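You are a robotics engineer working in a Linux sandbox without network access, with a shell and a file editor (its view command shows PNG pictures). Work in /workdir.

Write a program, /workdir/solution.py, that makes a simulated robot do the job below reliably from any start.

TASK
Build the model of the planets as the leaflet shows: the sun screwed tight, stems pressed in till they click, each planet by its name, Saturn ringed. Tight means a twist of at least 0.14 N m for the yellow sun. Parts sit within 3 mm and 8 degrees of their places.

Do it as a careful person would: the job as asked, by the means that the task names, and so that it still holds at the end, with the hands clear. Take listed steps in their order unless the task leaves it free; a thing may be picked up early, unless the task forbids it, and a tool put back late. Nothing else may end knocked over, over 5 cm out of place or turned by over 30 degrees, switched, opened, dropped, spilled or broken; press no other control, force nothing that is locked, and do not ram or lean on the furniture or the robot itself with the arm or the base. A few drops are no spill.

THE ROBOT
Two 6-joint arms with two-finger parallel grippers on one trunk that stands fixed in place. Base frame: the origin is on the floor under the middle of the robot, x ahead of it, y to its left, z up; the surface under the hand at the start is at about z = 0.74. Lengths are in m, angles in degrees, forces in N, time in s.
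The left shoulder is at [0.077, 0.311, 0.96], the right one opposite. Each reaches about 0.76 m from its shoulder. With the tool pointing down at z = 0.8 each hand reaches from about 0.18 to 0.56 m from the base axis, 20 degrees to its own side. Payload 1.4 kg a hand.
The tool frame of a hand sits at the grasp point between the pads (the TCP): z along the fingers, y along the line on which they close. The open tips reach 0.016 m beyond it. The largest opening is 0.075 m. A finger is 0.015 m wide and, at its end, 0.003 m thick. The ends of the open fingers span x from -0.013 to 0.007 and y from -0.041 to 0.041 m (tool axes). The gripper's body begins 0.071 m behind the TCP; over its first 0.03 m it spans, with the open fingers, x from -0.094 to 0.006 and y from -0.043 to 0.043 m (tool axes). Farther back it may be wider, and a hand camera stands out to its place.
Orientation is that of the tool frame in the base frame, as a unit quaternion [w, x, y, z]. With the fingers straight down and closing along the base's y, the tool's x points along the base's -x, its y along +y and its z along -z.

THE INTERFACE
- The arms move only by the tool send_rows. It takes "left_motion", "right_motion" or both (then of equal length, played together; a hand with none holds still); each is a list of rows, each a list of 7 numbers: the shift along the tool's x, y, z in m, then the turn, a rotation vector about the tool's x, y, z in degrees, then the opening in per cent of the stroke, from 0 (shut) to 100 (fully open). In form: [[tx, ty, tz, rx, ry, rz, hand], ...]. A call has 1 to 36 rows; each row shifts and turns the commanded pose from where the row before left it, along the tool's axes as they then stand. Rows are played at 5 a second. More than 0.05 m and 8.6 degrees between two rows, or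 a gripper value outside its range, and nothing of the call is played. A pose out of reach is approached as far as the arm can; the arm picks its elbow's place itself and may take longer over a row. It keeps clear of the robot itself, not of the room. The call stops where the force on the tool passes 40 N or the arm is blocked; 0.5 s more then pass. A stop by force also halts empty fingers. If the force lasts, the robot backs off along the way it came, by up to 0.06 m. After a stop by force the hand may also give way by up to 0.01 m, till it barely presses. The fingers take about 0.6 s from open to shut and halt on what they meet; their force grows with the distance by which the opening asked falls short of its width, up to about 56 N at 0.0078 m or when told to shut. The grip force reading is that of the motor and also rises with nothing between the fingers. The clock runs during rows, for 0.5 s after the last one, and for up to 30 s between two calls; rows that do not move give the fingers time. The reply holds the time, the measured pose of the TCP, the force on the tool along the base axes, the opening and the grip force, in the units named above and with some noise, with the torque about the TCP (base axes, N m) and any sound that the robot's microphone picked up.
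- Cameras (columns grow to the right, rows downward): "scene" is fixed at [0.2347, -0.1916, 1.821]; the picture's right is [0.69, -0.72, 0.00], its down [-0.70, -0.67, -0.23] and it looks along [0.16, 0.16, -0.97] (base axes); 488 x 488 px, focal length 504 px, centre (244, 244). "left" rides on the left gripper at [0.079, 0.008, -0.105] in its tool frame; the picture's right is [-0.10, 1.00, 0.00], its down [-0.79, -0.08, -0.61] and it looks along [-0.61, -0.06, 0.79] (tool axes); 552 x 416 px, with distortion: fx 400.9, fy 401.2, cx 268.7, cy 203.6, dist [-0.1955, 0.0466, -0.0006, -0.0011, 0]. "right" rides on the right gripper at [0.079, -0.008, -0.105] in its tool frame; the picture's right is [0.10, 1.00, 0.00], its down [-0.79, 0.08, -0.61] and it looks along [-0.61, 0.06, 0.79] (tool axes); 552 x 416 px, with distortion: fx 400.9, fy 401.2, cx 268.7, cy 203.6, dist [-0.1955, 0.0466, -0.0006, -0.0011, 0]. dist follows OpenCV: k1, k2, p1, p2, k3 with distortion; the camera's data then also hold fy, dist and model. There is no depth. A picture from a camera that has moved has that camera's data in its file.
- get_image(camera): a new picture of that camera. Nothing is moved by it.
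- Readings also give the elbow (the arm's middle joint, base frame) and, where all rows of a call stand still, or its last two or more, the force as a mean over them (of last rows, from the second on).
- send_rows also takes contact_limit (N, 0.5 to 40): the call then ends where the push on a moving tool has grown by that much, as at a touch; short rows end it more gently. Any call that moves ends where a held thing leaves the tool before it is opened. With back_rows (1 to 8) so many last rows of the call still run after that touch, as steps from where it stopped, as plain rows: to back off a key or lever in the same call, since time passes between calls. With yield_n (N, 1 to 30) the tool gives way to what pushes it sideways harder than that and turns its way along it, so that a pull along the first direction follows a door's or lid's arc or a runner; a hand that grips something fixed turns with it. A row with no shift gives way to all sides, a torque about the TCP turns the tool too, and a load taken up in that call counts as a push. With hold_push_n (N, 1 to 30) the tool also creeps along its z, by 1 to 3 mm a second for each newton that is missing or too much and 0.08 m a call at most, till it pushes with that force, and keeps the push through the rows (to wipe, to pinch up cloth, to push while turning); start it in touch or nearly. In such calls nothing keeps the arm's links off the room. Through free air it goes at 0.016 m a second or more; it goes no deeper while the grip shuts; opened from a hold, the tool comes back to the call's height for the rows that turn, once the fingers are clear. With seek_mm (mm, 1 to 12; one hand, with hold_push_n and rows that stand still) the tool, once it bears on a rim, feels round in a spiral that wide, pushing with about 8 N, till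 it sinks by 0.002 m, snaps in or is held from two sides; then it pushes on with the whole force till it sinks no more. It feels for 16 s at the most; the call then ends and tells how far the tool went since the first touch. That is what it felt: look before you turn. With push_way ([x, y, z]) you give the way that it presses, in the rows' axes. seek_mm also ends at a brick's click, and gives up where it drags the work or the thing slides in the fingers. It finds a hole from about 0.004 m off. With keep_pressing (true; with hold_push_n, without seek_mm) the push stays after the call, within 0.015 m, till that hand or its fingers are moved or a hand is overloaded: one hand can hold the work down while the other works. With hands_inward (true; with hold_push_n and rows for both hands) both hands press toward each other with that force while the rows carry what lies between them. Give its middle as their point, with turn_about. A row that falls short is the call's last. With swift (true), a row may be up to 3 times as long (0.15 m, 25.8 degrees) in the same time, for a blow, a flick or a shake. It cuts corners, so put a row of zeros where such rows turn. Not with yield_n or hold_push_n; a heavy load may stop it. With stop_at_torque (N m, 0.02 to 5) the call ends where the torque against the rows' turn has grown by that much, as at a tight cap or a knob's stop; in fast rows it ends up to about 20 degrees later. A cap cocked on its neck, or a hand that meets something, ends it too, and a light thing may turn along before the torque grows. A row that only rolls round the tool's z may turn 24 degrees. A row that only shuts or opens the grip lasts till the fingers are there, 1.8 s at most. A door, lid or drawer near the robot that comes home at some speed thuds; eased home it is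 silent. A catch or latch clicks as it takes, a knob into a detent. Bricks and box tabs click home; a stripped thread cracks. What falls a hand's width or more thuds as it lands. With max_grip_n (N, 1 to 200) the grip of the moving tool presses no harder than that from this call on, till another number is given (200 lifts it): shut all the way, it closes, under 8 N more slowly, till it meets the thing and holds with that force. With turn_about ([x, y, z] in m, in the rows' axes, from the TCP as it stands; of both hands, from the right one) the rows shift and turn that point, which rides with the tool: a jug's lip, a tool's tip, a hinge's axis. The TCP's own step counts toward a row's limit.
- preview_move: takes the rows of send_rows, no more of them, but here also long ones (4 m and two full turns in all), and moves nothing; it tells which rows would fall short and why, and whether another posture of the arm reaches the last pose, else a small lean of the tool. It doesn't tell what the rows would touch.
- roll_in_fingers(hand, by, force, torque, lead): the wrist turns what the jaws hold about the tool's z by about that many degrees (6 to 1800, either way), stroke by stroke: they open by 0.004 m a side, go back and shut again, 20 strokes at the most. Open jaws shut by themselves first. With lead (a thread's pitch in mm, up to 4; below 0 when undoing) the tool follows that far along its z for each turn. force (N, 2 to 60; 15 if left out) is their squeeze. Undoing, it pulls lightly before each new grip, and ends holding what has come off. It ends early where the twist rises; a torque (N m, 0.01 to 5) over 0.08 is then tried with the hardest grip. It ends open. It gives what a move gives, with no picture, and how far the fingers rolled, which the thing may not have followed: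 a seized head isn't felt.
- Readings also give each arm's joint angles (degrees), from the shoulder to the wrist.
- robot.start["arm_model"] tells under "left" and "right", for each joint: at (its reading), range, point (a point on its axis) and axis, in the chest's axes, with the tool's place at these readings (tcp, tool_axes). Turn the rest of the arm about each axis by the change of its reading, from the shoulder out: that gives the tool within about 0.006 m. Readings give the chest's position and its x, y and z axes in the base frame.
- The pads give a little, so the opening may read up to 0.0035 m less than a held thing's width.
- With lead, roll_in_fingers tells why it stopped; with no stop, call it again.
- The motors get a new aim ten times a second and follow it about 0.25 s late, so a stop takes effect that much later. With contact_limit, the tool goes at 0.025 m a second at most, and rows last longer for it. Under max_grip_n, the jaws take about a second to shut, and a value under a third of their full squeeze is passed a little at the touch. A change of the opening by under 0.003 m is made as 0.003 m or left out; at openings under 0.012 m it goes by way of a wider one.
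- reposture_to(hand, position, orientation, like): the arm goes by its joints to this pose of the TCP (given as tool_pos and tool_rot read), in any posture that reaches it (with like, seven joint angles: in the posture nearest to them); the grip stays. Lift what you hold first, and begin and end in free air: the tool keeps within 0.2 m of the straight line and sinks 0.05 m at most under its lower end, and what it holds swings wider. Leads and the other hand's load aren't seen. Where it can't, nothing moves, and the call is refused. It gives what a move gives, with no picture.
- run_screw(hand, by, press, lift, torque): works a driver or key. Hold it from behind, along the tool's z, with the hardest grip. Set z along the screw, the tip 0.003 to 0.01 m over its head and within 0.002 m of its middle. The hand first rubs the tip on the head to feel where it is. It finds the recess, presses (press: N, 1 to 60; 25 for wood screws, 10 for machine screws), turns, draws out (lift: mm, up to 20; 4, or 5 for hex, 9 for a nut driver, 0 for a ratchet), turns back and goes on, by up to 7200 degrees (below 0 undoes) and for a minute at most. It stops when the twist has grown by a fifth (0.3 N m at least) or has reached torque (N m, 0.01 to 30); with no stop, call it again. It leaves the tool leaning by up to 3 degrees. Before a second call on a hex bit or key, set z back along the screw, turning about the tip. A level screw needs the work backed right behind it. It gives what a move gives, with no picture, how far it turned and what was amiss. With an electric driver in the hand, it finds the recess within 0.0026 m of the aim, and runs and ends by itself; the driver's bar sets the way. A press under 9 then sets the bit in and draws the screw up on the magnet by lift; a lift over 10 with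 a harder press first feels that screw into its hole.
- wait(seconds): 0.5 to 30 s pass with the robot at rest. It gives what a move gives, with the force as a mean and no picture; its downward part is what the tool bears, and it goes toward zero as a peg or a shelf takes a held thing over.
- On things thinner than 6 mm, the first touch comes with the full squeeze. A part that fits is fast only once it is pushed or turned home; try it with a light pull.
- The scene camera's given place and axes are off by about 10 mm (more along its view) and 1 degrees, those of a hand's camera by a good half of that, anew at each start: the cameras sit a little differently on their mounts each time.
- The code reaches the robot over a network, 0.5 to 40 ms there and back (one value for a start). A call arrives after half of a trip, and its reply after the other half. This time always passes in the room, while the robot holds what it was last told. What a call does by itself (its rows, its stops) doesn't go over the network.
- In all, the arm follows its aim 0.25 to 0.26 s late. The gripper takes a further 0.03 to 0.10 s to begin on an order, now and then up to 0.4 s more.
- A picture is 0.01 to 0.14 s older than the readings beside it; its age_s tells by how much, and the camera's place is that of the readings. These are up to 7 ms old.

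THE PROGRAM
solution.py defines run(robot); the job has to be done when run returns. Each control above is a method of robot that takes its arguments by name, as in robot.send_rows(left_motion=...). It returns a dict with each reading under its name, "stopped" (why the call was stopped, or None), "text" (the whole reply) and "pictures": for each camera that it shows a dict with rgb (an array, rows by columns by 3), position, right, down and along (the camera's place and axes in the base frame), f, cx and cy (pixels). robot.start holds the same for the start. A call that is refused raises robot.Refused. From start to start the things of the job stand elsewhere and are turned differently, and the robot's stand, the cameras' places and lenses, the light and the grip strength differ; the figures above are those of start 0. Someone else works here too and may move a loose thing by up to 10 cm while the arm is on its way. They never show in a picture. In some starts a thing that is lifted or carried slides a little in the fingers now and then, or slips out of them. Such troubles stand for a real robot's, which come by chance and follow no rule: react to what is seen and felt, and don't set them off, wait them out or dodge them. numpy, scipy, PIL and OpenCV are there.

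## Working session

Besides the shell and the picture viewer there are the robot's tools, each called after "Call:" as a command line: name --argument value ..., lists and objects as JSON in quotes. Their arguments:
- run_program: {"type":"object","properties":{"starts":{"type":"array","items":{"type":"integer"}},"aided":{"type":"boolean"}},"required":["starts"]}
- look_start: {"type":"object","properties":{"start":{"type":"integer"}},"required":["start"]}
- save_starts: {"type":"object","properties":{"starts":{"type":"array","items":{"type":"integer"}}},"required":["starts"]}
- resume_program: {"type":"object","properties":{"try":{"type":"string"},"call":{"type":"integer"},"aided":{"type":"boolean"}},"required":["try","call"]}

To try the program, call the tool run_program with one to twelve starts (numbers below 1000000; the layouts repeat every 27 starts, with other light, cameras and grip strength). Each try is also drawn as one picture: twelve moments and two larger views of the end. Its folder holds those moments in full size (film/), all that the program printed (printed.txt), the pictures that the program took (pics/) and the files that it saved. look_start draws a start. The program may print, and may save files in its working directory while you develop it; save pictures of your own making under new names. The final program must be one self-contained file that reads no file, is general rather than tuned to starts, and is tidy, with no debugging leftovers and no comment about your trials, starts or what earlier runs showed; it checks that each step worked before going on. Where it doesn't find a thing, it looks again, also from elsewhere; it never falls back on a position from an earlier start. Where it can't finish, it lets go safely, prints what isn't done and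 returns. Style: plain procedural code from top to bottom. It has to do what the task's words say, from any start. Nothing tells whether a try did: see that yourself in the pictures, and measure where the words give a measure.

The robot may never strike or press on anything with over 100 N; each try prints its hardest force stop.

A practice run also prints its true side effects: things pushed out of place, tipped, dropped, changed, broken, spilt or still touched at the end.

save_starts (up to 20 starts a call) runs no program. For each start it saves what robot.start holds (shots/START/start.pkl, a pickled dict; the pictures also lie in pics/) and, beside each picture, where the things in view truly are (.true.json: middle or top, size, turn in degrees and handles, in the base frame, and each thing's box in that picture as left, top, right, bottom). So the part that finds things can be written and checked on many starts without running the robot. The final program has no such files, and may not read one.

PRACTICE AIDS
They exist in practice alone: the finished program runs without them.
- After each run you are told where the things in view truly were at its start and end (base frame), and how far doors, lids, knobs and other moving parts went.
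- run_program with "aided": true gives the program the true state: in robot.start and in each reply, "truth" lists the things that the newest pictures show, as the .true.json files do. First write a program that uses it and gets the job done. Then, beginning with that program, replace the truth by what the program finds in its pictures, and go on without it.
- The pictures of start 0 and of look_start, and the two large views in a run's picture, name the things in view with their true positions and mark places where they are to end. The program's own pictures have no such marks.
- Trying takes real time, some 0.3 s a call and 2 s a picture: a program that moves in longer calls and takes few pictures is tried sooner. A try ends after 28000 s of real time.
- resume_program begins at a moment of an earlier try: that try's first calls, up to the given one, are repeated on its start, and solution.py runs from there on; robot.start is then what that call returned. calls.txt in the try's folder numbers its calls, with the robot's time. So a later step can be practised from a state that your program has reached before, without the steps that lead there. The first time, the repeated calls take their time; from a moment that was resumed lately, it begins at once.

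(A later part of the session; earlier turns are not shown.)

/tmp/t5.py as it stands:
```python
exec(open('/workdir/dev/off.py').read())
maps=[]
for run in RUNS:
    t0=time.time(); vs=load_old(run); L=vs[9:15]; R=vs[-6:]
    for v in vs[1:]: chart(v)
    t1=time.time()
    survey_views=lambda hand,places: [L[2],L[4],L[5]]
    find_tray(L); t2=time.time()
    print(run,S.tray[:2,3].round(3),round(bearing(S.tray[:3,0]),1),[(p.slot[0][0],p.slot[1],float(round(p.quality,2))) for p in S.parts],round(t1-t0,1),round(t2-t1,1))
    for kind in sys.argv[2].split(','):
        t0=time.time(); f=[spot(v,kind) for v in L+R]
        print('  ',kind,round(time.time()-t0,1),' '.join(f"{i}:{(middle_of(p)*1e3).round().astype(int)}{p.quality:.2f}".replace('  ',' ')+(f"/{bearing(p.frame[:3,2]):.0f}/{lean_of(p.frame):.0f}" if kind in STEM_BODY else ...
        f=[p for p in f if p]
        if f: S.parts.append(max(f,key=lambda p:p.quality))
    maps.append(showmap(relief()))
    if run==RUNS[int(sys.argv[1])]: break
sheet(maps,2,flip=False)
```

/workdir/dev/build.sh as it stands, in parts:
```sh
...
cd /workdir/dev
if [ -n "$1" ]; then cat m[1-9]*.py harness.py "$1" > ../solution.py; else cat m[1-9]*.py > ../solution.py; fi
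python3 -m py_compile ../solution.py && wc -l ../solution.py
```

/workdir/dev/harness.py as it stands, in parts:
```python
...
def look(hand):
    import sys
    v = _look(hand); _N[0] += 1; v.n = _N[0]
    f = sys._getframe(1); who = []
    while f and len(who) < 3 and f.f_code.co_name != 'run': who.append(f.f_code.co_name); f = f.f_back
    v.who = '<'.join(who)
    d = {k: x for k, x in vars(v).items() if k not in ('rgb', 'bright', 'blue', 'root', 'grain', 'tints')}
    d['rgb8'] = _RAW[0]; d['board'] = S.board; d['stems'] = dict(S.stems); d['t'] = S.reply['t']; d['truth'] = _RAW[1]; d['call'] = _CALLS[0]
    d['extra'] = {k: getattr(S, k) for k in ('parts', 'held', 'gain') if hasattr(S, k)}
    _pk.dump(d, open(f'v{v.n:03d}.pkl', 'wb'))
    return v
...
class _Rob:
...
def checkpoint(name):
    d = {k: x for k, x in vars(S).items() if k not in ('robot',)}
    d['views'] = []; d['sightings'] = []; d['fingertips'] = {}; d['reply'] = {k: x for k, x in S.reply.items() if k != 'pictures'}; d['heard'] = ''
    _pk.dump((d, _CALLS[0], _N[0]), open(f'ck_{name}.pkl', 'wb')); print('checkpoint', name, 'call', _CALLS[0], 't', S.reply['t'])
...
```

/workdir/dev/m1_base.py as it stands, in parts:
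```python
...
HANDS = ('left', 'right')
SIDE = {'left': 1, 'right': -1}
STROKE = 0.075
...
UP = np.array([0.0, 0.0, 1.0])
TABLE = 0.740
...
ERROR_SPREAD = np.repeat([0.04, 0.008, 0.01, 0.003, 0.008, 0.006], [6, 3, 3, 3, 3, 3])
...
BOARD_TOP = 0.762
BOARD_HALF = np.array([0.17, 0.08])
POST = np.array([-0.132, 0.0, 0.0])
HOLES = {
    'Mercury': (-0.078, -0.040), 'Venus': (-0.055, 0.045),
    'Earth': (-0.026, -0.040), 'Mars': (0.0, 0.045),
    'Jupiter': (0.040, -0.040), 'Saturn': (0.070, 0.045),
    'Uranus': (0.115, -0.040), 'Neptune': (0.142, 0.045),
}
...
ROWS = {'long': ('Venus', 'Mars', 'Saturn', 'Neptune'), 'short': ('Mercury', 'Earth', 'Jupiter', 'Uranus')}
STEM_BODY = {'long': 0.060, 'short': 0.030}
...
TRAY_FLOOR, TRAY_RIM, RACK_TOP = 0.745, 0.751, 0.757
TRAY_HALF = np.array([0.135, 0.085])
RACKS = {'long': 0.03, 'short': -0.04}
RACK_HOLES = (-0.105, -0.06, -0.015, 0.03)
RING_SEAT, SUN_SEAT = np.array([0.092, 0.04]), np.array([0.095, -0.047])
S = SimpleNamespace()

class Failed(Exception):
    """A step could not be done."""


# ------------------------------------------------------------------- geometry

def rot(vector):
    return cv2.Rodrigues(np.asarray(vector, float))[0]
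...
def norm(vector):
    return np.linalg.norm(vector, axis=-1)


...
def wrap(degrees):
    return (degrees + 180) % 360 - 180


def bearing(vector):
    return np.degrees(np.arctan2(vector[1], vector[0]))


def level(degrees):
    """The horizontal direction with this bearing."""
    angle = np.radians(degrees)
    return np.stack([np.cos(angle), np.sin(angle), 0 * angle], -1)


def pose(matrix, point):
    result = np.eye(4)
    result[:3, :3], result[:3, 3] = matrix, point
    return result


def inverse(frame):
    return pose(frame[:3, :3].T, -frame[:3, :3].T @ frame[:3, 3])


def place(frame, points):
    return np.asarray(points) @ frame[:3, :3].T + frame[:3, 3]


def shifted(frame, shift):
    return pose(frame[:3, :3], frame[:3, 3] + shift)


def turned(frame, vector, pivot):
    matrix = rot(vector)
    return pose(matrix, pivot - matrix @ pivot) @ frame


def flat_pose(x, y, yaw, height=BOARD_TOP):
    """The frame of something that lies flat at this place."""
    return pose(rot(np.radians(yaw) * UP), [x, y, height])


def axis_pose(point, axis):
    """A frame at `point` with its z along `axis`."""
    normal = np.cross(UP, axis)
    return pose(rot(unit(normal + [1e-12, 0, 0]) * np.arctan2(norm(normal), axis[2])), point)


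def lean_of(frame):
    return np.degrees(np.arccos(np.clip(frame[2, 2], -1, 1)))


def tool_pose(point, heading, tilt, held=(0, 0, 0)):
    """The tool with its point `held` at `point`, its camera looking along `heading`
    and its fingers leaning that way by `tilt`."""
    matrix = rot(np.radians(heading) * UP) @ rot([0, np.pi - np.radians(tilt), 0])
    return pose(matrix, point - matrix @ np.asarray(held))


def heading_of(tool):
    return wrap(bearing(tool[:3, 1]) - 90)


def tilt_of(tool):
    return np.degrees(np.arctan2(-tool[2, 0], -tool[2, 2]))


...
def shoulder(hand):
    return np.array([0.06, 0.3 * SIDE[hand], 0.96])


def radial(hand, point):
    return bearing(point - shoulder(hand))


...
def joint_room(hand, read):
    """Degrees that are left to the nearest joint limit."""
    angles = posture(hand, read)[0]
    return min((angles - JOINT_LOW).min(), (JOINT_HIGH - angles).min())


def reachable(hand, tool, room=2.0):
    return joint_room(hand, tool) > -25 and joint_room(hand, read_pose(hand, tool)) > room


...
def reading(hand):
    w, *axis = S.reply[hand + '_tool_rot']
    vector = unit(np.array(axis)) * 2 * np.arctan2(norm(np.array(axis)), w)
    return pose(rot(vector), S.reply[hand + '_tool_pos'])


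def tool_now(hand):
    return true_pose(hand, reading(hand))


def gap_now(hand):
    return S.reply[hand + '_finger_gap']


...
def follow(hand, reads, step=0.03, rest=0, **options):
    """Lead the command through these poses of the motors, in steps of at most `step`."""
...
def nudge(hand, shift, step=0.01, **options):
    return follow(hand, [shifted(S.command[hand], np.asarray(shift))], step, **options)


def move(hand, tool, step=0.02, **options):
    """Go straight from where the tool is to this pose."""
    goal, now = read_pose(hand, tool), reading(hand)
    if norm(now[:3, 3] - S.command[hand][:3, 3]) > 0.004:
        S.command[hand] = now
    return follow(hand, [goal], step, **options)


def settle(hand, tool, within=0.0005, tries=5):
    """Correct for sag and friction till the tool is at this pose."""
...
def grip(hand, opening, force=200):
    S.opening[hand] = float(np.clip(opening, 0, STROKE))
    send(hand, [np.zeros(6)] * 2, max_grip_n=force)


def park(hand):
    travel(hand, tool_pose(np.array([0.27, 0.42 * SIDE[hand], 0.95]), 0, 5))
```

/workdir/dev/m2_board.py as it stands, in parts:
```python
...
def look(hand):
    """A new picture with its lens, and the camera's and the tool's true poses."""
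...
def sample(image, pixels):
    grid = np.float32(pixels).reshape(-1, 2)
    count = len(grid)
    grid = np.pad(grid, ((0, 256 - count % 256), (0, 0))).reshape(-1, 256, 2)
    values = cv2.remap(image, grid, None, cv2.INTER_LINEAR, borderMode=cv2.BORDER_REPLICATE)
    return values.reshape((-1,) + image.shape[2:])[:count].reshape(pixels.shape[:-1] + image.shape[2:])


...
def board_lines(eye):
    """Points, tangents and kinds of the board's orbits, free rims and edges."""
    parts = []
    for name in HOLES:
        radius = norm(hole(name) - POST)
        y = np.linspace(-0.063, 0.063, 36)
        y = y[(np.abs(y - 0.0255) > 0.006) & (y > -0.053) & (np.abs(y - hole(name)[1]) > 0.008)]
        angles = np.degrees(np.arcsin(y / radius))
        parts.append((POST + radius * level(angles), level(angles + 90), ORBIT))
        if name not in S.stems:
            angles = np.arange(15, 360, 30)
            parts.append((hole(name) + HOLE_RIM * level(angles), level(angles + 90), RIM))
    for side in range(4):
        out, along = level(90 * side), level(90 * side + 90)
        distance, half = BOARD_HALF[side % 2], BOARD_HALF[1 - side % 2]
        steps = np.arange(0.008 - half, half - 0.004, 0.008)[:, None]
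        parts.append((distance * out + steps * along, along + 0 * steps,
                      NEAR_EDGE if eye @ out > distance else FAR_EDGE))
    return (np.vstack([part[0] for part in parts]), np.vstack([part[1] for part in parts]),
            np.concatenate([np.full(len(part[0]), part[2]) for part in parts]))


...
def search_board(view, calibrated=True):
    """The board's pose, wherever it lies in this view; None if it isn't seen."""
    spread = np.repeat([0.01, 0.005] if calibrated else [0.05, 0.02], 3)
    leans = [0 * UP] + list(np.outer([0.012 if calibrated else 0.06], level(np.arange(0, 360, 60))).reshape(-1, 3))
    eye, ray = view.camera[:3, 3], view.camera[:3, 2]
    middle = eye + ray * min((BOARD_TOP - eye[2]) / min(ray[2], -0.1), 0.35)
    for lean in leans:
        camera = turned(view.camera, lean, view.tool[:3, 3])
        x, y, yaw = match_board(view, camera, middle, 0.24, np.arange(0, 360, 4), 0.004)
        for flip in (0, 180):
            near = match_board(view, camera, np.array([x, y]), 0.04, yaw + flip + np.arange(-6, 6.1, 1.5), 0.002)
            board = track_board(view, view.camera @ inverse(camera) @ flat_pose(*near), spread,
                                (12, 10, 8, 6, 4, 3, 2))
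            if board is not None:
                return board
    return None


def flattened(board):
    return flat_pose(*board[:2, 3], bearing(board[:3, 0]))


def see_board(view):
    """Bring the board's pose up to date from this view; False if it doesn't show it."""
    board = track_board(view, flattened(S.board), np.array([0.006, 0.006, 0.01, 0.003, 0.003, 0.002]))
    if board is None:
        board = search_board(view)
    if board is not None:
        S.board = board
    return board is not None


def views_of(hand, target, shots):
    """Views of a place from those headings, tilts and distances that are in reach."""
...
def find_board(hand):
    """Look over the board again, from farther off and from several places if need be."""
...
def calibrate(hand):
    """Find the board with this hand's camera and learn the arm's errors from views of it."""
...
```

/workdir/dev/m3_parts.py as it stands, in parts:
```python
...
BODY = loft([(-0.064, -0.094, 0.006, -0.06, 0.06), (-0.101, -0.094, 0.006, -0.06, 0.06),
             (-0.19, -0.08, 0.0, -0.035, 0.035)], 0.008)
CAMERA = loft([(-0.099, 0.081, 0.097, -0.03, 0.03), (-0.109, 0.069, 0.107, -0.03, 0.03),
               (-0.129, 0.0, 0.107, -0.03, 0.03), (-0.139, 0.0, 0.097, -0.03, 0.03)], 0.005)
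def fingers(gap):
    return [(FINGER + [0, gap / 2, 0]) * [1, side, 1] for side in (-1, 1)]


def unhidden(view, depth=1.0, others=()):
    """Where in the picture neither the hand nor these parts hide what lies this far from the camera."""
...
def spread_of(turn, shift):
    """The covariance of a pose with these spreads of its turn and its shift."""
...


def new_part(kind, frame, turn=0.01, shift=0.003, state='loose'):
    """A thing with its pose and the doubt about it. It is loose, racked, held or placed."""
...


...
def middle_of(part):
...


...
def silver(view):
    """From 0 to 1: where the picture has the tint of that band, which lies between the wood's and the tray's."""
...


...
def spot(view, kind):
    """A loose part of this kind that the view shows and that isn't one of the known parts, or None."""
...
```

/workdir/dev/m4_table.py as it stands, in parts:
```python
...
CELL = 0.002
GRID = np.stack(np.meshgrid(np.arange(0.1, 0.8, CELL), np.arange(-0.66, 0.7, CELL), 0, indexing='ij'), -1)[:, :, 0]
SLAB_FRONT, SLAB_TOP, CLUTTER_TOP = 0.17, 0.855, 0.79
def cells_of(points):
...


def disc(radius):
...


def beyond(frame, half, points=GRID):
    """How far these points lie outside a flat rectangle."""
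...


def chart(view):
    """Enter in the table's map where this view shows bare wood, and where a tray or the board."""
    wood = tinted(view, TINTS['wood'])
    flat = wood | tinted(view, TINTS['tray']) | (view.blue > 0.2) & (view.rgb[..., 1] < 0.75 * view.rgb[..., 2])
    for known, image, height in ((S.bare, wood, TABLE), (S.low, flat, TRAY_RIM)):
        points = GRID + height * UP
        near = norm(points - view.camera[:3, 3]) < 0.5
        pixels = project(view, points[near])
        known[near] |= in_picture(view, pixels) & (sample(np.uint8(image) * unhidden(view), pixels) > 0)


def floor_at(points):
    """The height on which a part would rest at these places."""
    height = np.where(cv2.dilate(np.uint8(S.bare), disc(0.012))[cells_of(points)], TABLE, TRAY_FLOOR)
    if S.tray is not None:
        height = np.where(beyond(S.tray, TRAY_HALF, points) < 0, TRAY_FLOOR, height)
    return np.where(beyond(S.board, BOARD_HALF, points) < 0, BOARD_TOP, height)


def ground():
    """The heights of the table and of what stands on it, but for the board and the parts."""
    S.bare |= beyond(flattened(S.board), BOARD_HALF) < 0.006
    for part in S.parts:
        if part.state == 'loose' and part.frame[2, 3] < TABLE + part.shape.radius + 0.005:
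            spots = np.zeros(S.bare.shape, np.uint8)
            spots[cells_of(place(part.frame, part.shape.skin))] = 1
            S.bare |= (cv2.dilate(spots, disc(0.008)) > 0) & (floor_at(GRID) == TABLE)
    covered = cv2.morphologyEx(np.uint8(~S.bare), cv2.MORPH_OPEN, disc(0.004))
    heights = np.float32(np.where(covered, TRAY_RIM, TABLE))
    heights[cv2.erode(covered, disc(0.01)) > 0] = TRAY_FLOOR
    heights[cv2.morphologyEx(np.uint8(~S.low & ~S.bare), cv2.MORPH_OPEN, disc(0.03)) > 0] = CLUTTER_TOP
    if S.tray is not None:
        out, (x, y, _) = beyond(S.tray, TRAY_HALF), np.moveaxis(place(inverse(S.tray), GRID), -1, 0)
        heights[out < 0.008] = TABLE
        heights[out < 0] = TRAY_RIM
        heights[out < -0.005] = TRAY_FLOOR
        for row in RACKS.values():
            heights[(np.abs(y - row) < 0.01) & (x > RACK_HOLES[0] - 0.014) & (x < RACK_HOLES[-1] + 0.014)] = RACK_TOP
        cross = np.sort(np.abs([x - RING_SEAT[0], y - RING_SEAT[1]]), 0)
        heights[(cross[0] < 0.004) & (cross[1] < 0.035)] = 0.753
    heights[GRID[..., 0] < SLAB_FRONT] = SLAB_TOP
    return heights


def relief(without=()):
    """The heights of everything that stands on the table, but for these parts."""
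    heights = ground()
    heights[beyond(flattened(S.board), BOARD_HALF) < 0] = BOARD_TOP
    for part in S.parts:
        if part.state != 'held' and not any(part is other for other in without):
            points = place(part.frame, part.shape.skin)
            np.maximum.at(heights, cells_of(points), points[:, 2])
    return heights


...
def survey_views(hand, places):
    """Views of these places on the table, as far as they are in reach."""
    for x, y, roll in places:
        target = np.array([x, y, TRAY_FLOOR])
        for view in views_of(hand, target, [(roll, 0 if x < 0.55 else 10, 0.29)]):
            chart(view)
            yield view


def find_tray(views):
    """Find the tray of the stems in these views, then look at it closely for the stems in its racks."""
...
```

View /workdir/tmp/a.png

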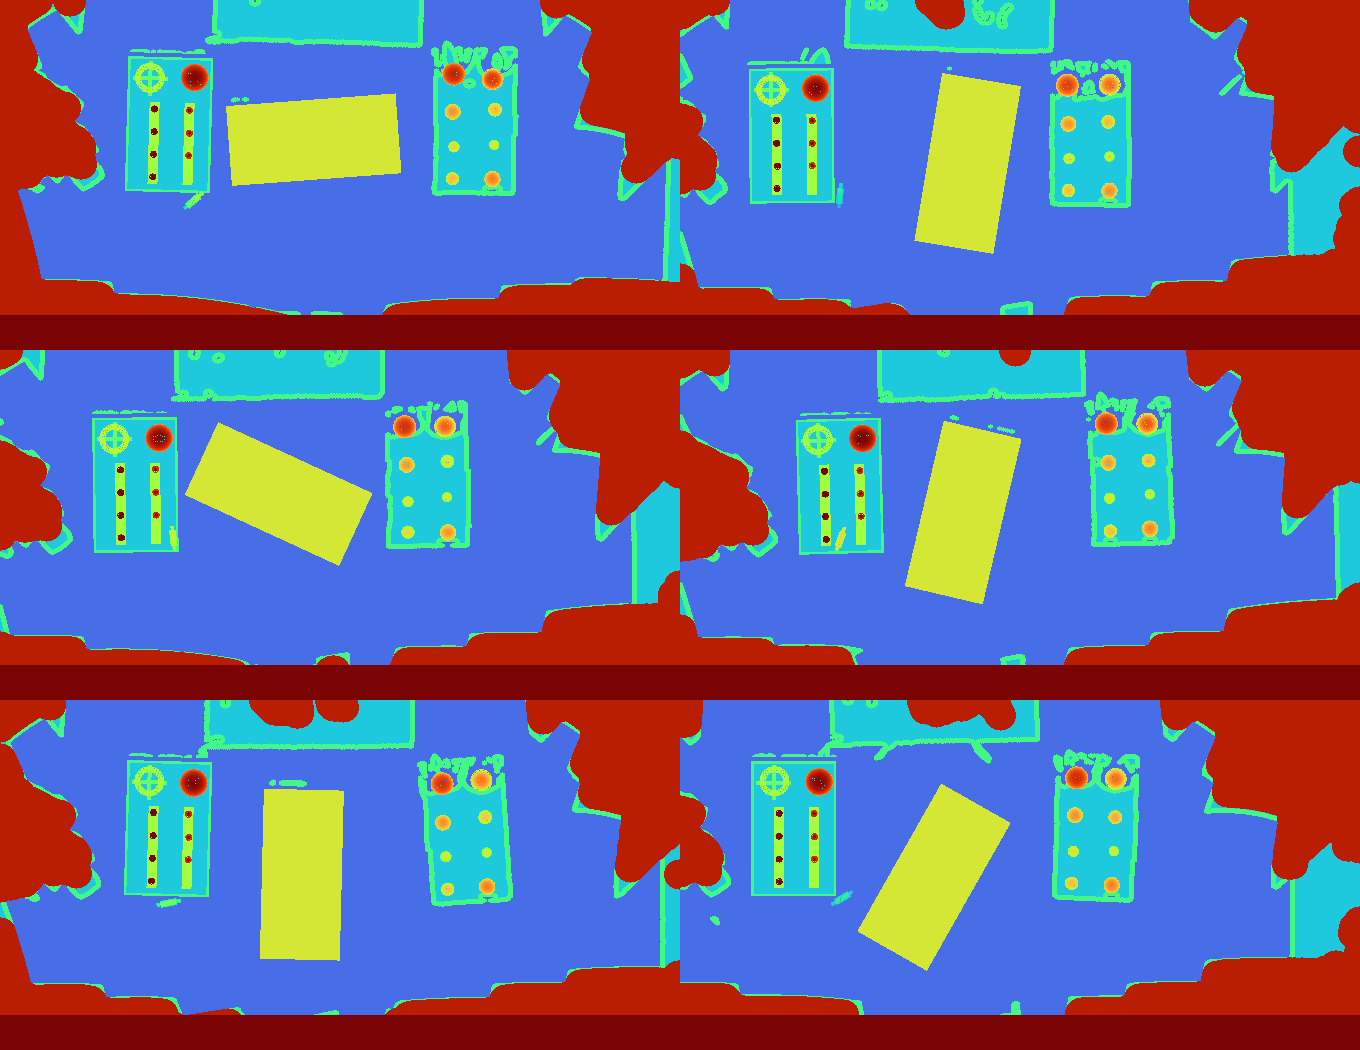

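```bash
cd /workdir/dev
python3 - <<'EOF'
s=open('m4_table.py').read()
a=s.index('def floor_at('); b=s.index('def relief(')
s=s[:a]+'''def floor_at(points):
    """The height on which a part would rest at these places."""
    height = np.where(cv2.blur(np.float32(S.bare), (35, 35))[cells_of(points)] > 0.4, TABLE, TRAY_FLOOR)
    if S.tray is not None:
        out = beyond(S.tray, TRAY_HALF, points)
        height = np.select([out < 0, out < 0.03], [TRAY_FLOOR, TABLE], height)
    return np.where(beyond(S.board, BOARD_HALF, points) < 0, BOARD_TOP, height)


def ground():
    """The heights of the table and of what stands on it, but for the board and the parts."""
    S.bare |= beyond(flattened(S.board), BOARD_HALF) < 0.01
    for part in S.parts:
        if part.state == 'loose' and floor_at(middle_of(part)) == TABLE:
            spots = np.zeros(S.bare.shape, np.uint8)
            spots[cells_of(place(part.frame, part.shape.skin))] = 1
            S.bare |= cv2.dilate(spots, disc(0.012)) > 0
    covered = cv2.morphologyEx(np.uint8(~S.bare), cv2.MORPH_OPEN, disc(0.006))
    heights = np.float32(np.where(covered, TRAY_RIM, TABLE))
    heights[cv2.erode(covered, disc(0.01)) > 0] = TRAY_FLOOR
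    heights[cv2.morphologyEx(np.uint8(~S.low & ~S.bare), cv2.MORPH_OPEN, disc(0.04)) > 0] = CLUTTER_TOP
    if S.tray is not None:
        out, (x, y, _) = beyond(S.tray, TRAY_HALF), np.moveaxis(place(inverse(S.tray), GRID), -1, 0)
        heights[out < 0.015] = TABLE
        heights[out < 0] = TRAY_RIM
        heights[out < -0.005] = TRAY_FLOOR
        for row in RACKS.values():
            heights[(np.abs(y - row) < 0.01) & (x > RACK_HOLES[0] - 0.014) & (x < RACK_HOLES[-1] + 0.014)] = RACK_TOP
        cross = np.sort(np.abs([x - RING_SEAT[0], y - RING_SEAT[1]]), 0)
        heights[(cross[0] < 0.004) & (cross[1] < 0.035)] = 0.753
    heights[GRID[..., 0] < SLAB_FRONT] = SLAB_TOP
    return heights


'''+s[b:]
s=s.replace("(sample(np.uint8(image) * unhidden(view), pixels) > 0)","(sample(np.uint8(image) * unhidden(view, 1.0, S.parts), pixels) > 0)")
s=s.replace('''        for view in views_of(hand, target, [(roll, 0 if x < 0.55 else 10, 0.29)]):
            chart(view)
            yield view
''','''        yield from views_of(hand, target, [(roll, 0 if x < 0.55 else 10, 0.29)])
''')
s+='''def survey(hand):
    """Views of this hand's half of the table."""
    places = [(0.28, 0.1), (0.28, 0.27), (0.3, 0.44), (0.45, 0.46), (0.45, 0.31), (0.44, 0.15),
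              (0.58, 0.14), (0.6, 0.29), (0.58, 0.44)]
    return survey_views(hand, [(x, SIDE[hand] * y, 0) for x, y in places])


def adopt(views, kind):
    """Add to the known parts the loose one of this kind that these views show best."""
    part = max(filter(None, (spot(view, kind) for view in views)), key=lambda part: part.quality, default=None)
    if part is not None:
        part.doubt = part.doubt + spread_of(0, 0.002)
        S.parts.append(part)
    return part


def search(kind, near):
    """Look for a loose part round a place, then all over the table."""
    hands = sorted(HANDS, key=lambda hand: norm((near - shoulder(hand))[:2]))
    around = [(*near[:2], 0), (*near[:2], 40)] + [(*(near + 0.11 * level(angle))[:2], 0) for angle in (180, 90, 0, 270)]
    for hand, views in ((hands[0], survey_views(hands[0], around)), (hands[0], survey(hands[0])),
                        (hands[1], survey(hands[1]))):
        use(hand)
        for view in views:
            part = adopt([view], kind)
            chart(view)
            if part is not None:
                return part
    raise Failed(f'the {kind} part was not found')


'''
open('m4_table.py','w').write(s)

s=open('m1_base.py').read()
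s=s.replace('''def park(hand):
    travel(hand, tool_pose(np.array([0.27, 0.42 * SIDE[hand], 0.95]), 0, 5))
''','''def park(hand):
    rest = np.array([0.27, 0.46 * SIDE[hand], 0.95])
    if norm(tool_now(hand)[:3, 3] - rest) > 0.03:
        travel(hand, tool_pose(rest, 15 * SIDE[hand], 5))


def use(hand):
    """Make room for this hand."""
    park('right' if hand == 'left' else 'left')

''')
open('m1_base.py','w').write(s)

s=open('m2_board.py').read()
s=s.replace("        if name not in S.stems:","        if name not in S.placed:")
s=s.replace('''    if board is not None:
        S.board = board
    return board is not None
''','''    if board is not None:
        set_board(board)
    return board is not None
''')
s=s.replace('''def see_board(view):''','''def set_board(board):
    """Note the board's pose, and with it that of all that is built on it."""
    for part in S.parts:
        if part.state == 'placed':
            part.frame = flattened(board) @ inverse(flattened(S.board)) @ part.frame
    S.board = board


def see_board(view):''')
open('m2_board.py','w').write(s)
s=open('harness.py').read()
s=s.replace("d['stems'] = dict(S.stems); ","")
s=s.replace("for k in ('parts', 'held', 'gain') if hasattr(S, k)}","for k in ('parts', 'held', 'placed', 'tray', 'cast', 'errors', 'mount') if hasattr(S, k)}")
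open('harness.py','w').write(s)
EOF
cat > m5_grip.py <<'EOF'
# ------------------------------------------------------------ choosing a pose

PAD_MIDDLE = -0.003
HULL = np.vstack([BODY, CAMERA])


def room_maps(*without):
    """The relief, widened by three margins."""
    heights = relief(without)
    return [cv2.dilate(heights, disc(margin)) for margin in (0.002, 0.008, 0.016)]


def height_over(heights, points):
    return (points[:, 2] - heights[cells_of(points)]).min()


def clearances(tool, gaps, maps):
    """How far the hand could sink from this pose, with narrow margins and with wide ones."""
    tips, hull = place(tool, np.vstack([finger for gap in gaps for finger in fingers(gap)])), place(tool, HULL)
    return [min(height_over(maps[wide], tips), height_over(maps[wide + 1], hull) - 0.003) for wide in (0, 1)]


def best_pose(hand, tools, gaps, maps, target, rise=0.03):
    """The cost and the pose of the best of these tool poses that is in reach and touches nothing."""
    options = []
    for tool in tools:
        room = min(joint_room(hand, tool), joint_room(hand, shifted(tool, rise * UP)))
        if room < -8:
            continue
        narrow, wide = clearances(tool, gaps, maps)
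        sight = np.linspace(place(tool, [0.079, 0, -0.105]), target, 40)[:-6]
        if narrow > 0:
            roll = wrap(heading_of(tool) - radial(hand, tool[:3, 3]))
            options.append((0.15 * abs(roll) + 12 * (wide < 0) + 12 * (height_over(maps[1], sight) < 0)
                            + 0.4 * abs(tilt_of(tool) - 5) + 0.5 * max(25 - room, 0), tool))
    for cost, tool in sorted(options, key=lambda option: option[0]):
        if reachable(hand, tool, 4) and reachable(hand, shifted(tool, rise * UP), 2):
            return cost, tool
    return np.inf, None


def all_round(hand, point, tilt, held):
    return [tool_pose(point, radial(hand, point) + roll, tilt, held) for roll in range(-110, 111, 10)]


def grip_of(part, tilt):
    """The height on the part at which the fingers take it, and that point in the tool frame."""
    if part.kind in STEM_BODY:
        return STEM_BODY[part.kind] - 0.013, np.array([PAD_MIDDLE, 0, 0.008])
    sink = 0.0055 if part.kind == 'ring' else min(-part.shape.bottom - 0.003, 0.012)
    beyond_middle = (sink - 0.008 * np.sin(np.radians(abs(tilt)))) / np.cos(np.radians(tilt))
    return 0.0, np.array([PAD_MIDDLE, 0, 0.016 - np.clip(beyond_middle, 0.003, 0.010)])


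def gaps_for(part):
    """The fingers' gap when they hold this part, and when they pass it."""
    return 2 * part.shape.radius, min(2 * part.shape.radius + 0.014, STROKE)


def plan_transfer(part, seat, without=()):
    """The hand and the pose with which to take an upright part so that it can be set on `seat`."""
    take_maps, set_maps = room_maps(part), room_maps(part, *without)
    for hand in sorted(HANDS, key=lambda hand: norm((part.frame[:3, 3] - shoulder(hand))[:2])):
        plans = []
        for tilt in range(0, 46, 5):
            height, held = grip_of(part, tilt)
            here, there = place(part.frame, height * UP), seat + height * UP
            cost, tool = best_pose(hand, all_round(hand, here, tilt, held), gaps_for(part), take_maps, here)
            if tool is not None:
                cost += best_pose(hand, all_round(hand, there, tilt, held), gaps_for(part), set_maps, seat)[0]
                plans.append((cost, tool))
        cost, tool = min(plans, key=lambda plan: plan[0], default=(np.inf, None))
        if cost < np.inf:
            return hand, tool
    raise Failed(f'no hand can bring the {part.kind} part to its place')


# --------------------------------------------------------- taking and holding

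def carry(hand):
    """Move the held part's pose along with the tool."""
    part, tool = S.held[hand], tool_now(hand)
    way = tool @ inverse(part.carrier)
    turn = np.kron(np.eye(2), way[:3, :3])
    part.frame, part.doubt, part.carrier = way @ part.frame, turn @ part.doubt @ turn.T, tool
    return part


def play_in_fingers(hand, turn, shift):
    """The covariance of a slip: turns about the tool's axes and shifts along them."""
    axes = np.kron(np.eye(2), tool_now(hand)[:3, :3])
    return axes @ spread_of(turn, shift) @ axes.T


def check_hold(hand):
    part = carry(hand)
    if gap_now(hand) < 2 * part.shape.radius - 0.009:
        raise Slipped(f'the {part.kind} part slipped out of the fingers')
    return part


def watch(hand):
    """A new view, from which the held part's pose in the fingers is brought up to date."""
    view = look(hand)
    part = check_hold(hand)
    part.doubt = part.doubt + play_in_fingers(hand, 0.001, 0.0001)
    if not track(view, part):
        doubt = part.doubt
        part.doubt = doubt + play_in_fingers(hand, (0.01, 0.1, 0.01), (0.001, 0.0003, 0.001)) + spread_of(0, (0, 0, 0.004))
        if not track(view, part):
            part.doubt = doubt
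    return view


def relax(hand):
    """Take back the push that the command has built up."""
    follow(hand, [reading(hand)], 0.01, rest=1)


def come_to(hand, part, tool, opening, heights):
    """Bring the open fingers down to `tool`, which is kept in its place on the part as
    views on the way show it. False if they don't show it."""
    offset, seen = tool[:3, 3] - middle_of(part), 0
    S.opening[hand] = opening
    travel(hand, shifted(tool, heights[0] * UP))
    for height in heights[1:] + (0,):
        seen += track(look(hand), part)
        if not seen:
            return False
        tool = pose(tool[:3, :3], middle_of(part) + offset)
        if not move(hand, shifted(tool, height * UP), 0.008, contact_limit=8):
            return False
        settle(hand, shifted(tool, height * UP), 0.0004 if height == 0 else 0.002)
    return True


def close_on(hand, part, force):
    """Shut the fingers on the part; False if they don't meet it."""
    grip(hand, 0, force)
    send(hand, [np.zeros(6)] * 2)
    if abs(gap_now(hand) + 0.001 - 2 * part.shape.radius) > 0.004:
        return False
    part.state, part.carrier, S.held[hand] = 'held', tool_now(hand), part
    across = part.carrier[:3, 1]
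    part.frame = shifted(part.frame, across * (across @ (part.carrier[:3, 3] - middle_of(part))))
    part.doubt = part.doubt + play_in_fingers(hand, 0.01, (0.0003, 0.0005, 0.0003))
    return True


def let_go(hand, state):
    """Open the fingers and lift them off the part."""
    part = carry(hand)
    relax(hand)
    part.state, part.seen_from, S.held[hand] = state, None, None
    part.doubt = part.doubt + spread_of(0.02, 0.001)
    grip(hand, gaps_for(part)[1])
    return part


def rise(hand, height):
    """Go straight up, as far as the reach allows."""
    tool = tool_now(hand)
    while height > 0.01 and not reachable(hand, shifted(tool, height * UP), 0.5):
        height -= 0.005
    return move(hand, shifted(tool, height * UP), 0.008)


# -------------------------------------------------------------------- fitting

def tool_over(hand, point, heading=None):
    """The tool pose that holds its part upright at this point."""
    part, tool = carry(hand), tool_now(hand)
    tool = axis_pose(point, UP) @ inverse(axis_pose(part.frame[:3, 3], part.frame[:3, 2])) @ tool
    if heading is not None:
        tool = turned(tool, np.radians(heading - heading_of(tool)) * UP, point)
    return tool


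def line_up(hand, target, seat_height, heights, heading):
    """Bring the held part down over its seat on `target`, in stages, by what the camera shows."""
    seen = 0
    for height in heights:
        view = watch(hand)
        seen += track(view, target)
        tool = tool_over(hand, target.frame[:3, 3] + (seat_height + height) * UP, heading)
        move(hand, tool, 0.008)
        settle(hand, tool, 0.002 if height > heights[-1] else 0.0004)
    return seen > 0


def left_to_go(hand, target, seat_height):
    return carry(hand).frame[2, 3] - target.frame[2, 3] - seat_height


def press(hand, force, rows=10, **options):
    """Push straight down with this force; True if something clicked."""
    S.heard = ''
    down = [float(value) for value in -tool_now(hand)[2, :3]]
    send(hand, [np.zeros(6)] * rows, hold_push_n=force, push_way=down, **options)
    return 'click' in S.heard


EOF
cat > m6_drag.py <<'EOF'
# ------------------------------------------------- drawing the board into reach

TRAIL = 0.24


def board_points(posts, yaws, points):
    """Where these points of the board lie for each place of its post and each yaw."""
    along, across = level(yaws)[..., None, :2], level(yaws + 90)[..., None, :2]
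    return posts[..., None, :] + (points[:, :1] - POST[0]) * along + points[:, 1:2] * across


def awkwardness(posts, yaws):
    """How badly the holes and the post lie for the two hands."""
    spots = board_points(posts, yaws, np.array(list(HOLES.values()) + [POST[:2]]))
    left, right = [norm(spots - shoulder(hand)[:2]) for hand in HANDS]
    excess = np.concatenate([left[..., :-1] - 0.50, right[..., :-1] - 0.51, 3 * (left[..., -1:] - 0.45),
                             2 * (0.24 - spots[..., 0]), 0.24 - left, 0.24 - right], -1)
    return 100 * norm(np.maximum(excess, 0))


def plan_drag():
    """The next stroke of the best two-legged way for the post, behind which the board
    trails; None where no way is worth it."""
    heights = ground()
    for part in S.parts:
        if part.state != 'placed':
            heights[cells_of(place(part.frame, part.shape.skin))] = CLUTTER_TOP
    free = np.float32(ndimage.distance_transform_edt(heights < TABLE + 0.002) * CELL)
    sides = np.linspace(-1, 1, 25)
    edge = BOARD_HALF * np.vstack([np.c_[sides, side + 0 * sides] for side in (-1, 1)]
                                  + [np.c_[side + 0 * sides, sides][::2] for side in (-1, 1)])
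    post, yaw = place(S.board, POST)[:2], bearing(S.board[:3, 0])
    start_room = free[cells_of(board_points(post, np.array(yaw), edge))].min()
    random, mean, spread = np.random.default_rng(0), np.zeros((2, 2)), 0.12
    for _ in range(4):
        legs = mean + spread * random.normal(size=(1500, 2, 2))
        legs[0] = mean
        posts, yaws, cost = np.tile(post, (len(legs), 1)), np.full(len(legs), yaw), 8 * norm(legs).sum(1)
        for step in np.repeat(np.moveaxis(legs, 1, 0) / 12, 12, 0):
            yaws = yaws - np.degrees((step * level(yaws + 90)[:, :2]).sum(1) / TRAIL)
            posts = posts + step
            room = free[cells_of(board_points(posts, yaws, edge))].min(1)
            cost += 60 * np.maximum(min(start_room + 0.005, 0.02) - room, 0) + 20 * (room < min(start_room, 0.004))
        cost += awkwardness(posts, yaws)
        mean, spread = legs[cost.argmin()], spread / 2.5
    if cost.min() > awkwardness(post, np.array(yaw)) - 2:
        return None
    stroke = mean[0] if norm(mean[0]) > 0.025 else mean.sum(0)
    return np.r_[stroke * min(1, 0.09 / norm(stroke)), 0]


def drag_post(stroke):
    """Take the post and move it by this stroke."""
    post, held = S.placed['post'], np.array([PAD_MIDDLE, 0, 0.011])
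    point, maps = place(post.frame, 0.019 * UP), room_maps(post)
    plans = []
    for hand in HANDS:
        for tilt in range(0, 56, 5):
            tools = [tool for tool in all_round(hand, point, tilt, held)[7:-7]
                     if joint_room(hand, shifted(tool, 1.2 * stroke)) > 5
                     and clearances(shifted(tool, stroke), [0.014], maps)[0] > 0]
            cost, tool = best_pose(hand, tools, (0.014, 0.04), maps, point)
            plans.append((cost + 8 * (hand != S.hand), hand, tool))
    _, hand, tool = min(plans, key=lambda plan: plan[0])
    if tool is None:
        raise Failed('the board lies out of reach')
    use(hand)
    S.hand = hand
    if come_to(hand, post, tool, 0.04, (0.04, 0.015)):
        grip(hand, 0, 25)
        goal = tool_now(hand)[:3, 3] + stroke
        nudge(hand, stroke, 0.008)
        for _ in range(2):
            nudge(hand, np.clip(goal - tool_now(hand)[:3, 3], -0.025, 0.025), 0.008)
        relax(hand)
        moved = (tool_now(hand)[:3, 3] - goal + stroke) * [1, 1, 0]
        turn = -(moved @ S.board[:3, 1]) / TRAIL
        set_board(shifted(turned(S.board, turn * UP, point), moved))
        grip(hand, 0.04)
    rise(hand, 0.04)
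    S.opening[hand] = STROKE
    chart(find_board(hand))


def bring_board_near():
    for _ in range(8):
        stroke = plan_drag()
        if stroke is None:
            return
        drag_post(stroke)


EOF
cat > m8_begin.py <<'EOF'
# -------------------------------------------------------------------- the job

def begin(robot):
    S.robot, S.reply, S.heard = robot, robot.start, ''
    S.command = {hand: reading(hand) for hand in HANDS}
    S.opening = {hand: STROKE for hand in HANDS}
    S.held = {hand: None for hand in HANDS}
    S.errors = {hand: np.zeros(len(ERROR_SPREAD)) for hand in HANDS}
    S.mount, S.cast = {}, {}
    for hand in HANDS:
        picture = robot.start['pictures'][hand]
        u, _, v = np.linalg.svd(np.array([picture['right'], picture['down'], picture['along']]).T)
        S.mount[hand] = inverse(reading(hand)) @ pose(u @ v, picture['position'])
    S.views, S.sightings, S.fingertips, S.epoch = [], [], {}, 0
    S.board, S.tray = flat_pose(0.46, 0.07, 0), None
    S.parts, S.placed = [], {}
    S.bare, S.low = np.zeros(GRID.shape[:2], bool), np.zeros(GRID.shape[:2], bool)
    S.clear_height, S.hand = 0.865, 'left'


def take_stock():
    """Calibrate the hands, find the board and the parts, and map the table."""
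    views = {}
    for hand in ('right', 'left'):
        calibrate(hand)
        views[hand] = list(survey(hand))
        S.views += views[hand]
        if hand == 'right':
            park(hand)
    S.placed['post'] = new_part('post', axis_pose(place(flattened(S.board), POST), UP), state='placed')
    S.parts.append(S.placed['post'])
    close = find_tray(views['left'])
    for kind in ['sun', 'ring']:
        adopt(close, kind) or adopt(views['left'], kind)
    for kind in ROWS:
        for _ in range(4 - sum(part.kind == kind for part in S.parts)):
            adopt(close + views['left'], kind)
    for kind in HOLES:
        adopt(views['right'], kind)
    for view in S.views + close:
        chart(view)
    S.views.clear()


EOF
sed -i 's/^class Failed(Exception):/class Failed(Exception):/' m1_base.py
python3 - <<'EOF'
s=open('m1_base.py').read()
s=s.replace('''    """A step could not be done."""
''','''    """A step could not be done."""


class Slipped(Failed):
    """A part has left the fingers."""
''')
open('m1_base.py','w').write(s)
s=open('harness.py').read()
s+='''
def _mm(v): return str((np.asarray(v) * 1e3).round(1)).replace('  ', ' ')
def _log(*a): print(f"[{S.reply['t']:.0f} c{_CALLS[0]}]", *a)
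_track = track
def track(view, part):
    import sys
    f0 = part.frame; r = _track(view, part)
    if sys._getframe(1).f_code.co_name not in ('spot', 'racked_stems', 'hole_is_empty'):
        d = view.tool[:3, :3].T @ (part.frame[:3, 3] - f0[:3, 3])
        _log(f"v{view.n} {part.kind}/{part.state} {'ok' if r else 'FAIL'} q{part.quality:.2f} s{part.in_sight:.2f} at{_mm(part.frame[:3, 3])} d{_mm(d)} lean{lean_of(part.frame):.1f} intool{_mm(place(inverse(view.tool), part.frame[:3, 3]))}")
    return r
_send = send
def send(hand, rows, **o):
    r = _send(hand, rows, **o)
    if not r or set(o) - {'contact_limit'} or 'ound' in S.reply['text'][-300:]:
        R = S.reply; t = R['text']
        _log(hand[0], {k: v for k, v in o.items() if k != 'push_way'}, 'stop:', R['stopped'], 'F', R[hand + '_ft_force'], 'gap', R[hand + '_finger_gap'], 'tool', _mm(tool_now(hand)[:3, 3]), f"tilt{tilt_of(tool_now(hand)):.1f}", 'cmd-read', _mm(S.command[hand][:3, 3] - reading(hand)[:3, 3]), [k + ':' + str(v) for k, v in R.items() if k not in ('text', 'pictures', 't', 'stopped', 'truth') and not k.startswith(('left', 'right', 'chest'))])
    return r
_travel = travel
def travel(hand, tool, *a):
    import sys
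    _travel(hand, tool, *a)
    if sys._getframe(1).f_code.co_name not in ('views_of', 'park'): _log('travel', hand[0], _mm(tool[:3, 3]), f"head{heading_of(tool):.0f} tilt{tilt_of(tool):.0f} room{joint_room(hand, reading(hand)):.0f}")
def inventory():
    _log('board', _mm(S.board[:3, 3]), round(bearing(S.board[:3, 0]), 1), 'parts', ' '.join(f"{p.kind}{(middle_of(p) * 1e3).round().astype(int)}" for p in S.parts))
'''
open('harness.py','w').write(s)
EOF
cat > x1.py <<'EOF'
def run(robot):
    begin(_Rob(robot)); take_stock(); inventory(); checkpoint('stock')
    for k in range(8):
        st=plan_drag(); _log('stroke',st, awkwardness(place(S.board,POST)[:2],np.array(bearing(S.board[:3,0]))))
        if st is None: break
        drag_post(st); _log('board',_mm(S.board[:3,3]),bearing(S.board[:3,0]))
    checkpoint('near')
EOF
./build.sh x1.py
```

```text
1626 ../solution.py
```

Call:
run_program --starts '[3]'

```text
start 3: the program ran to its end; ended at 259 s after 172 calls; force stops 0; side effects: none; picture: runs/011_start3/film.png
truly, at the start (base frame, m): planet board middle [0.515, 0.083, 0.77], turned -84.0 degrees; grey planet middle [0.513, -0.276, 0.754], turned -89.0 degrees; cream planet middle [0.447, -0.197, 0.757], turned -89.0 degrees; blue planet middle [0.581, -0.274, 0.757], turned -89.0 degrees; red planet middle [0.512, -0.196, 0.755], turned -89.0 degrees; orange planet middle [0.652, -0.193, 0.766], turned -89.0 degrees; planet ring middle [0.632, 0.41, 0.755], turned -90.0 degrees; beige planet middle [0.653, -0.273, 0.762], turned -89.0 degrees; teal planet middle [0.448, -0.277, 0.76], turned -89.0 degrees; purple planet middle [0.58, -0.194, 0.759], turned -89.0 degrees; short silver stem middle [0.391, 0.317, 0.749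], turned 156.0 degrees; long gold stem middle [0.435, 0.4, 0.786], turned -90.0 degrees; short silver stem middle [0.48, 0.33, 0.771], turned -90.0 degrees; long gold stem middle [0.48, 0.4, 0.786], turned -90.0 degrees; short silver stem middle [0.525, 0.33, 0.771], turned -90.0 degrees; long gold stem middle [0.525, 0.4, 0.786], turned -90.0 degrees
truly, at the end (base frame, m): planet board middle [0.4, 0.04, 0.77], turned -46.0 degrees; grey planet middle [0.513, -0.276, 0.754], turned -89.0 degrees; cream planet middle [0.447, -0.197, 0.757], turned -89.0 degrees; blue planet middle [0.581, -0.274, 0.757], turned -89.0 degrees; red planet middle [0.512, -0.196, 0.755], turned -89.0 degrees; orange planet middle [0.652, -0.193, 0.766], turned -89.0 degrees; planet ring middle [0.632, 0.41, 0.755], turned -90.0 degrees; beige planet middle [0.653, -0.273, 0.762], turned -89.0 degrees; teal planet middle [0.448, -0.277, 0.76], turned -89.0 degrees; purple planet middle [0.58, -0.194, 0.759], turned -89.0 degrees; short silver stem middle [0.391, 0.317, 0.749], turned 156.0 degrees; long gold stem middle [0.435, 0.4, 0.786], turned -90.0 degrees; short silver stem middle [0.48, 0.33, 0.771], turned -90.0 degrees; long gold stem middle [0.48, 0.4, 0.786], turned -90.0 degrees; short silver stem middle [0.525, 0.33, 0.771], turned -90.0 degrees; long gold stem middle [0.525, 0.4, 0.786], turned -90.0 degrees
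p: stopped in row 2 (left hand): the force on the tool changed by as much as was asked; the commanded pose now lies on the row's line, as far along as the tool got F [-4.1, 0.8, -0.2] gap 0.04 tool [503.4 205.4 834.7] tilt4.9 cmd-read [0. 0. 0.] ["stopped in row 2 (left hand):the force on the tool changed by as much as was asked; the commanded pose now lies on the row's line, as far along as the tool got"]
[187 c110] board [516.6 72.8 762.1] -85.48496880074387
[187 c110] stroke [-0.0802 -0.0409  0.    ] 29.850951037579986
[191 c111] travel l [503.3 205.6 835. ] head-12 tilt5 room23
[191 c112] v45 post/placed ok q0.81 s1.00 at[506. 203.6 765.2] d[ 0.7 -1.6 0.1] lean0.8 intool[ 4.5 -0.2 73.7]
[194 c115] v46 post/placed ok q0.80 s1.00 at[506.4 204. 765.9] d[-0.4 0.6 -0.7] lean0.8 intool[-0.9 0.1 43.6]
[201 c122] l {'max_grip_n': 25} stop: None F [0.5, 0.4, 0.1] gap 0.0139 tool [502.9 204.4 796.2] tilt5.0 cmd-read [ 0.9 -4.4 1.1] []
[208 c127] l {'max_grip_n': 200} stop: None F [-2.2, 0.4, -1.0] gap 0.0398 tool [414.3 165.4 795.2] tilt1.6 cmd-read [ 0.7 -2.9 2.7] []
[212 c130] board [469.4 39.8 762. ] -68.79648415051734
[212 c130] stroke [-0.0878 -0.0196  0.    ] 20.13545268251089
[216 c131] travel l [418.5 163.8 835.6] head-21 tilt5 room35
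[216 c132] v48 post/placed ok q0.83 s1.00 at[422.3 163.8 764.8] d[0.3 1.3 1.1] lean0.7 intool[ 6.8 1.2 74. ]
[217 c134] v49 post/placed ok q0.82 s1.00 at[422.2 164.7 765.3] d[ 0.3 0.8 -0.5] lean0.8 intool[-0.5 0.9 43.7]
[224 c141] l {'max_grip_n': 25} stop: None F [0.7, 0.1, 1.1] gap 0.0137 tool [417. 166.4 794.1] tilt4.6 cmd-read [ 5.2 -0.3 7.2] []
[231 c146] l {'max_grip_n': 200} stop: None F [0.8, -0.2, 0.4] gap 0.0398 tool [328.6 146.4 791. ] tilt6.3 cmd-read [-0.7 0.4 2.3] []
[236 c150] board [415.4 37.5 761. ] -53.44016137570484
[236 c150] stroke [-0.0237 -0.0132  0.    ] 11.7210840769821
[240 c152] travel l [333.5 147.2 835. ] head-29 tilt5 room44
[240 c153] v51 post/placed ok q0.85 s1.00 at[337.2 144.8 765.2] d[-0.7 -0.3 0.2] lean0.7 intool[ 3.6 -0.4 67.9]
[242 c156] v52 post/placed ok q0.81 s1.00 at[336.5 144. 765.2] d[ 0.2 -1.1 -0. ] lean0.8 intool[-0.3 -0.7 44.4]
[249 c163] l {'max_grip_n': 25} stop: None F [1.4, -0.8, 0.3] gap 0.0137 tool [333.7 145.2 795.9] tilt5.1 cmd-read [ 5.2 -1.9 2.3] []
[254 c168] l {'max_grip_n': 200} stop: None F [0.6, -0.9, 0.0] gap 0.0398 tool [305.8 133. 795.5] tilt4.6 cmd-read [-0.2 -1.2 0. ] []
[259 c172] board [398.7 32.1 761. ] -47.98747573100272
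checkpoint near call 172 t 258.7
```

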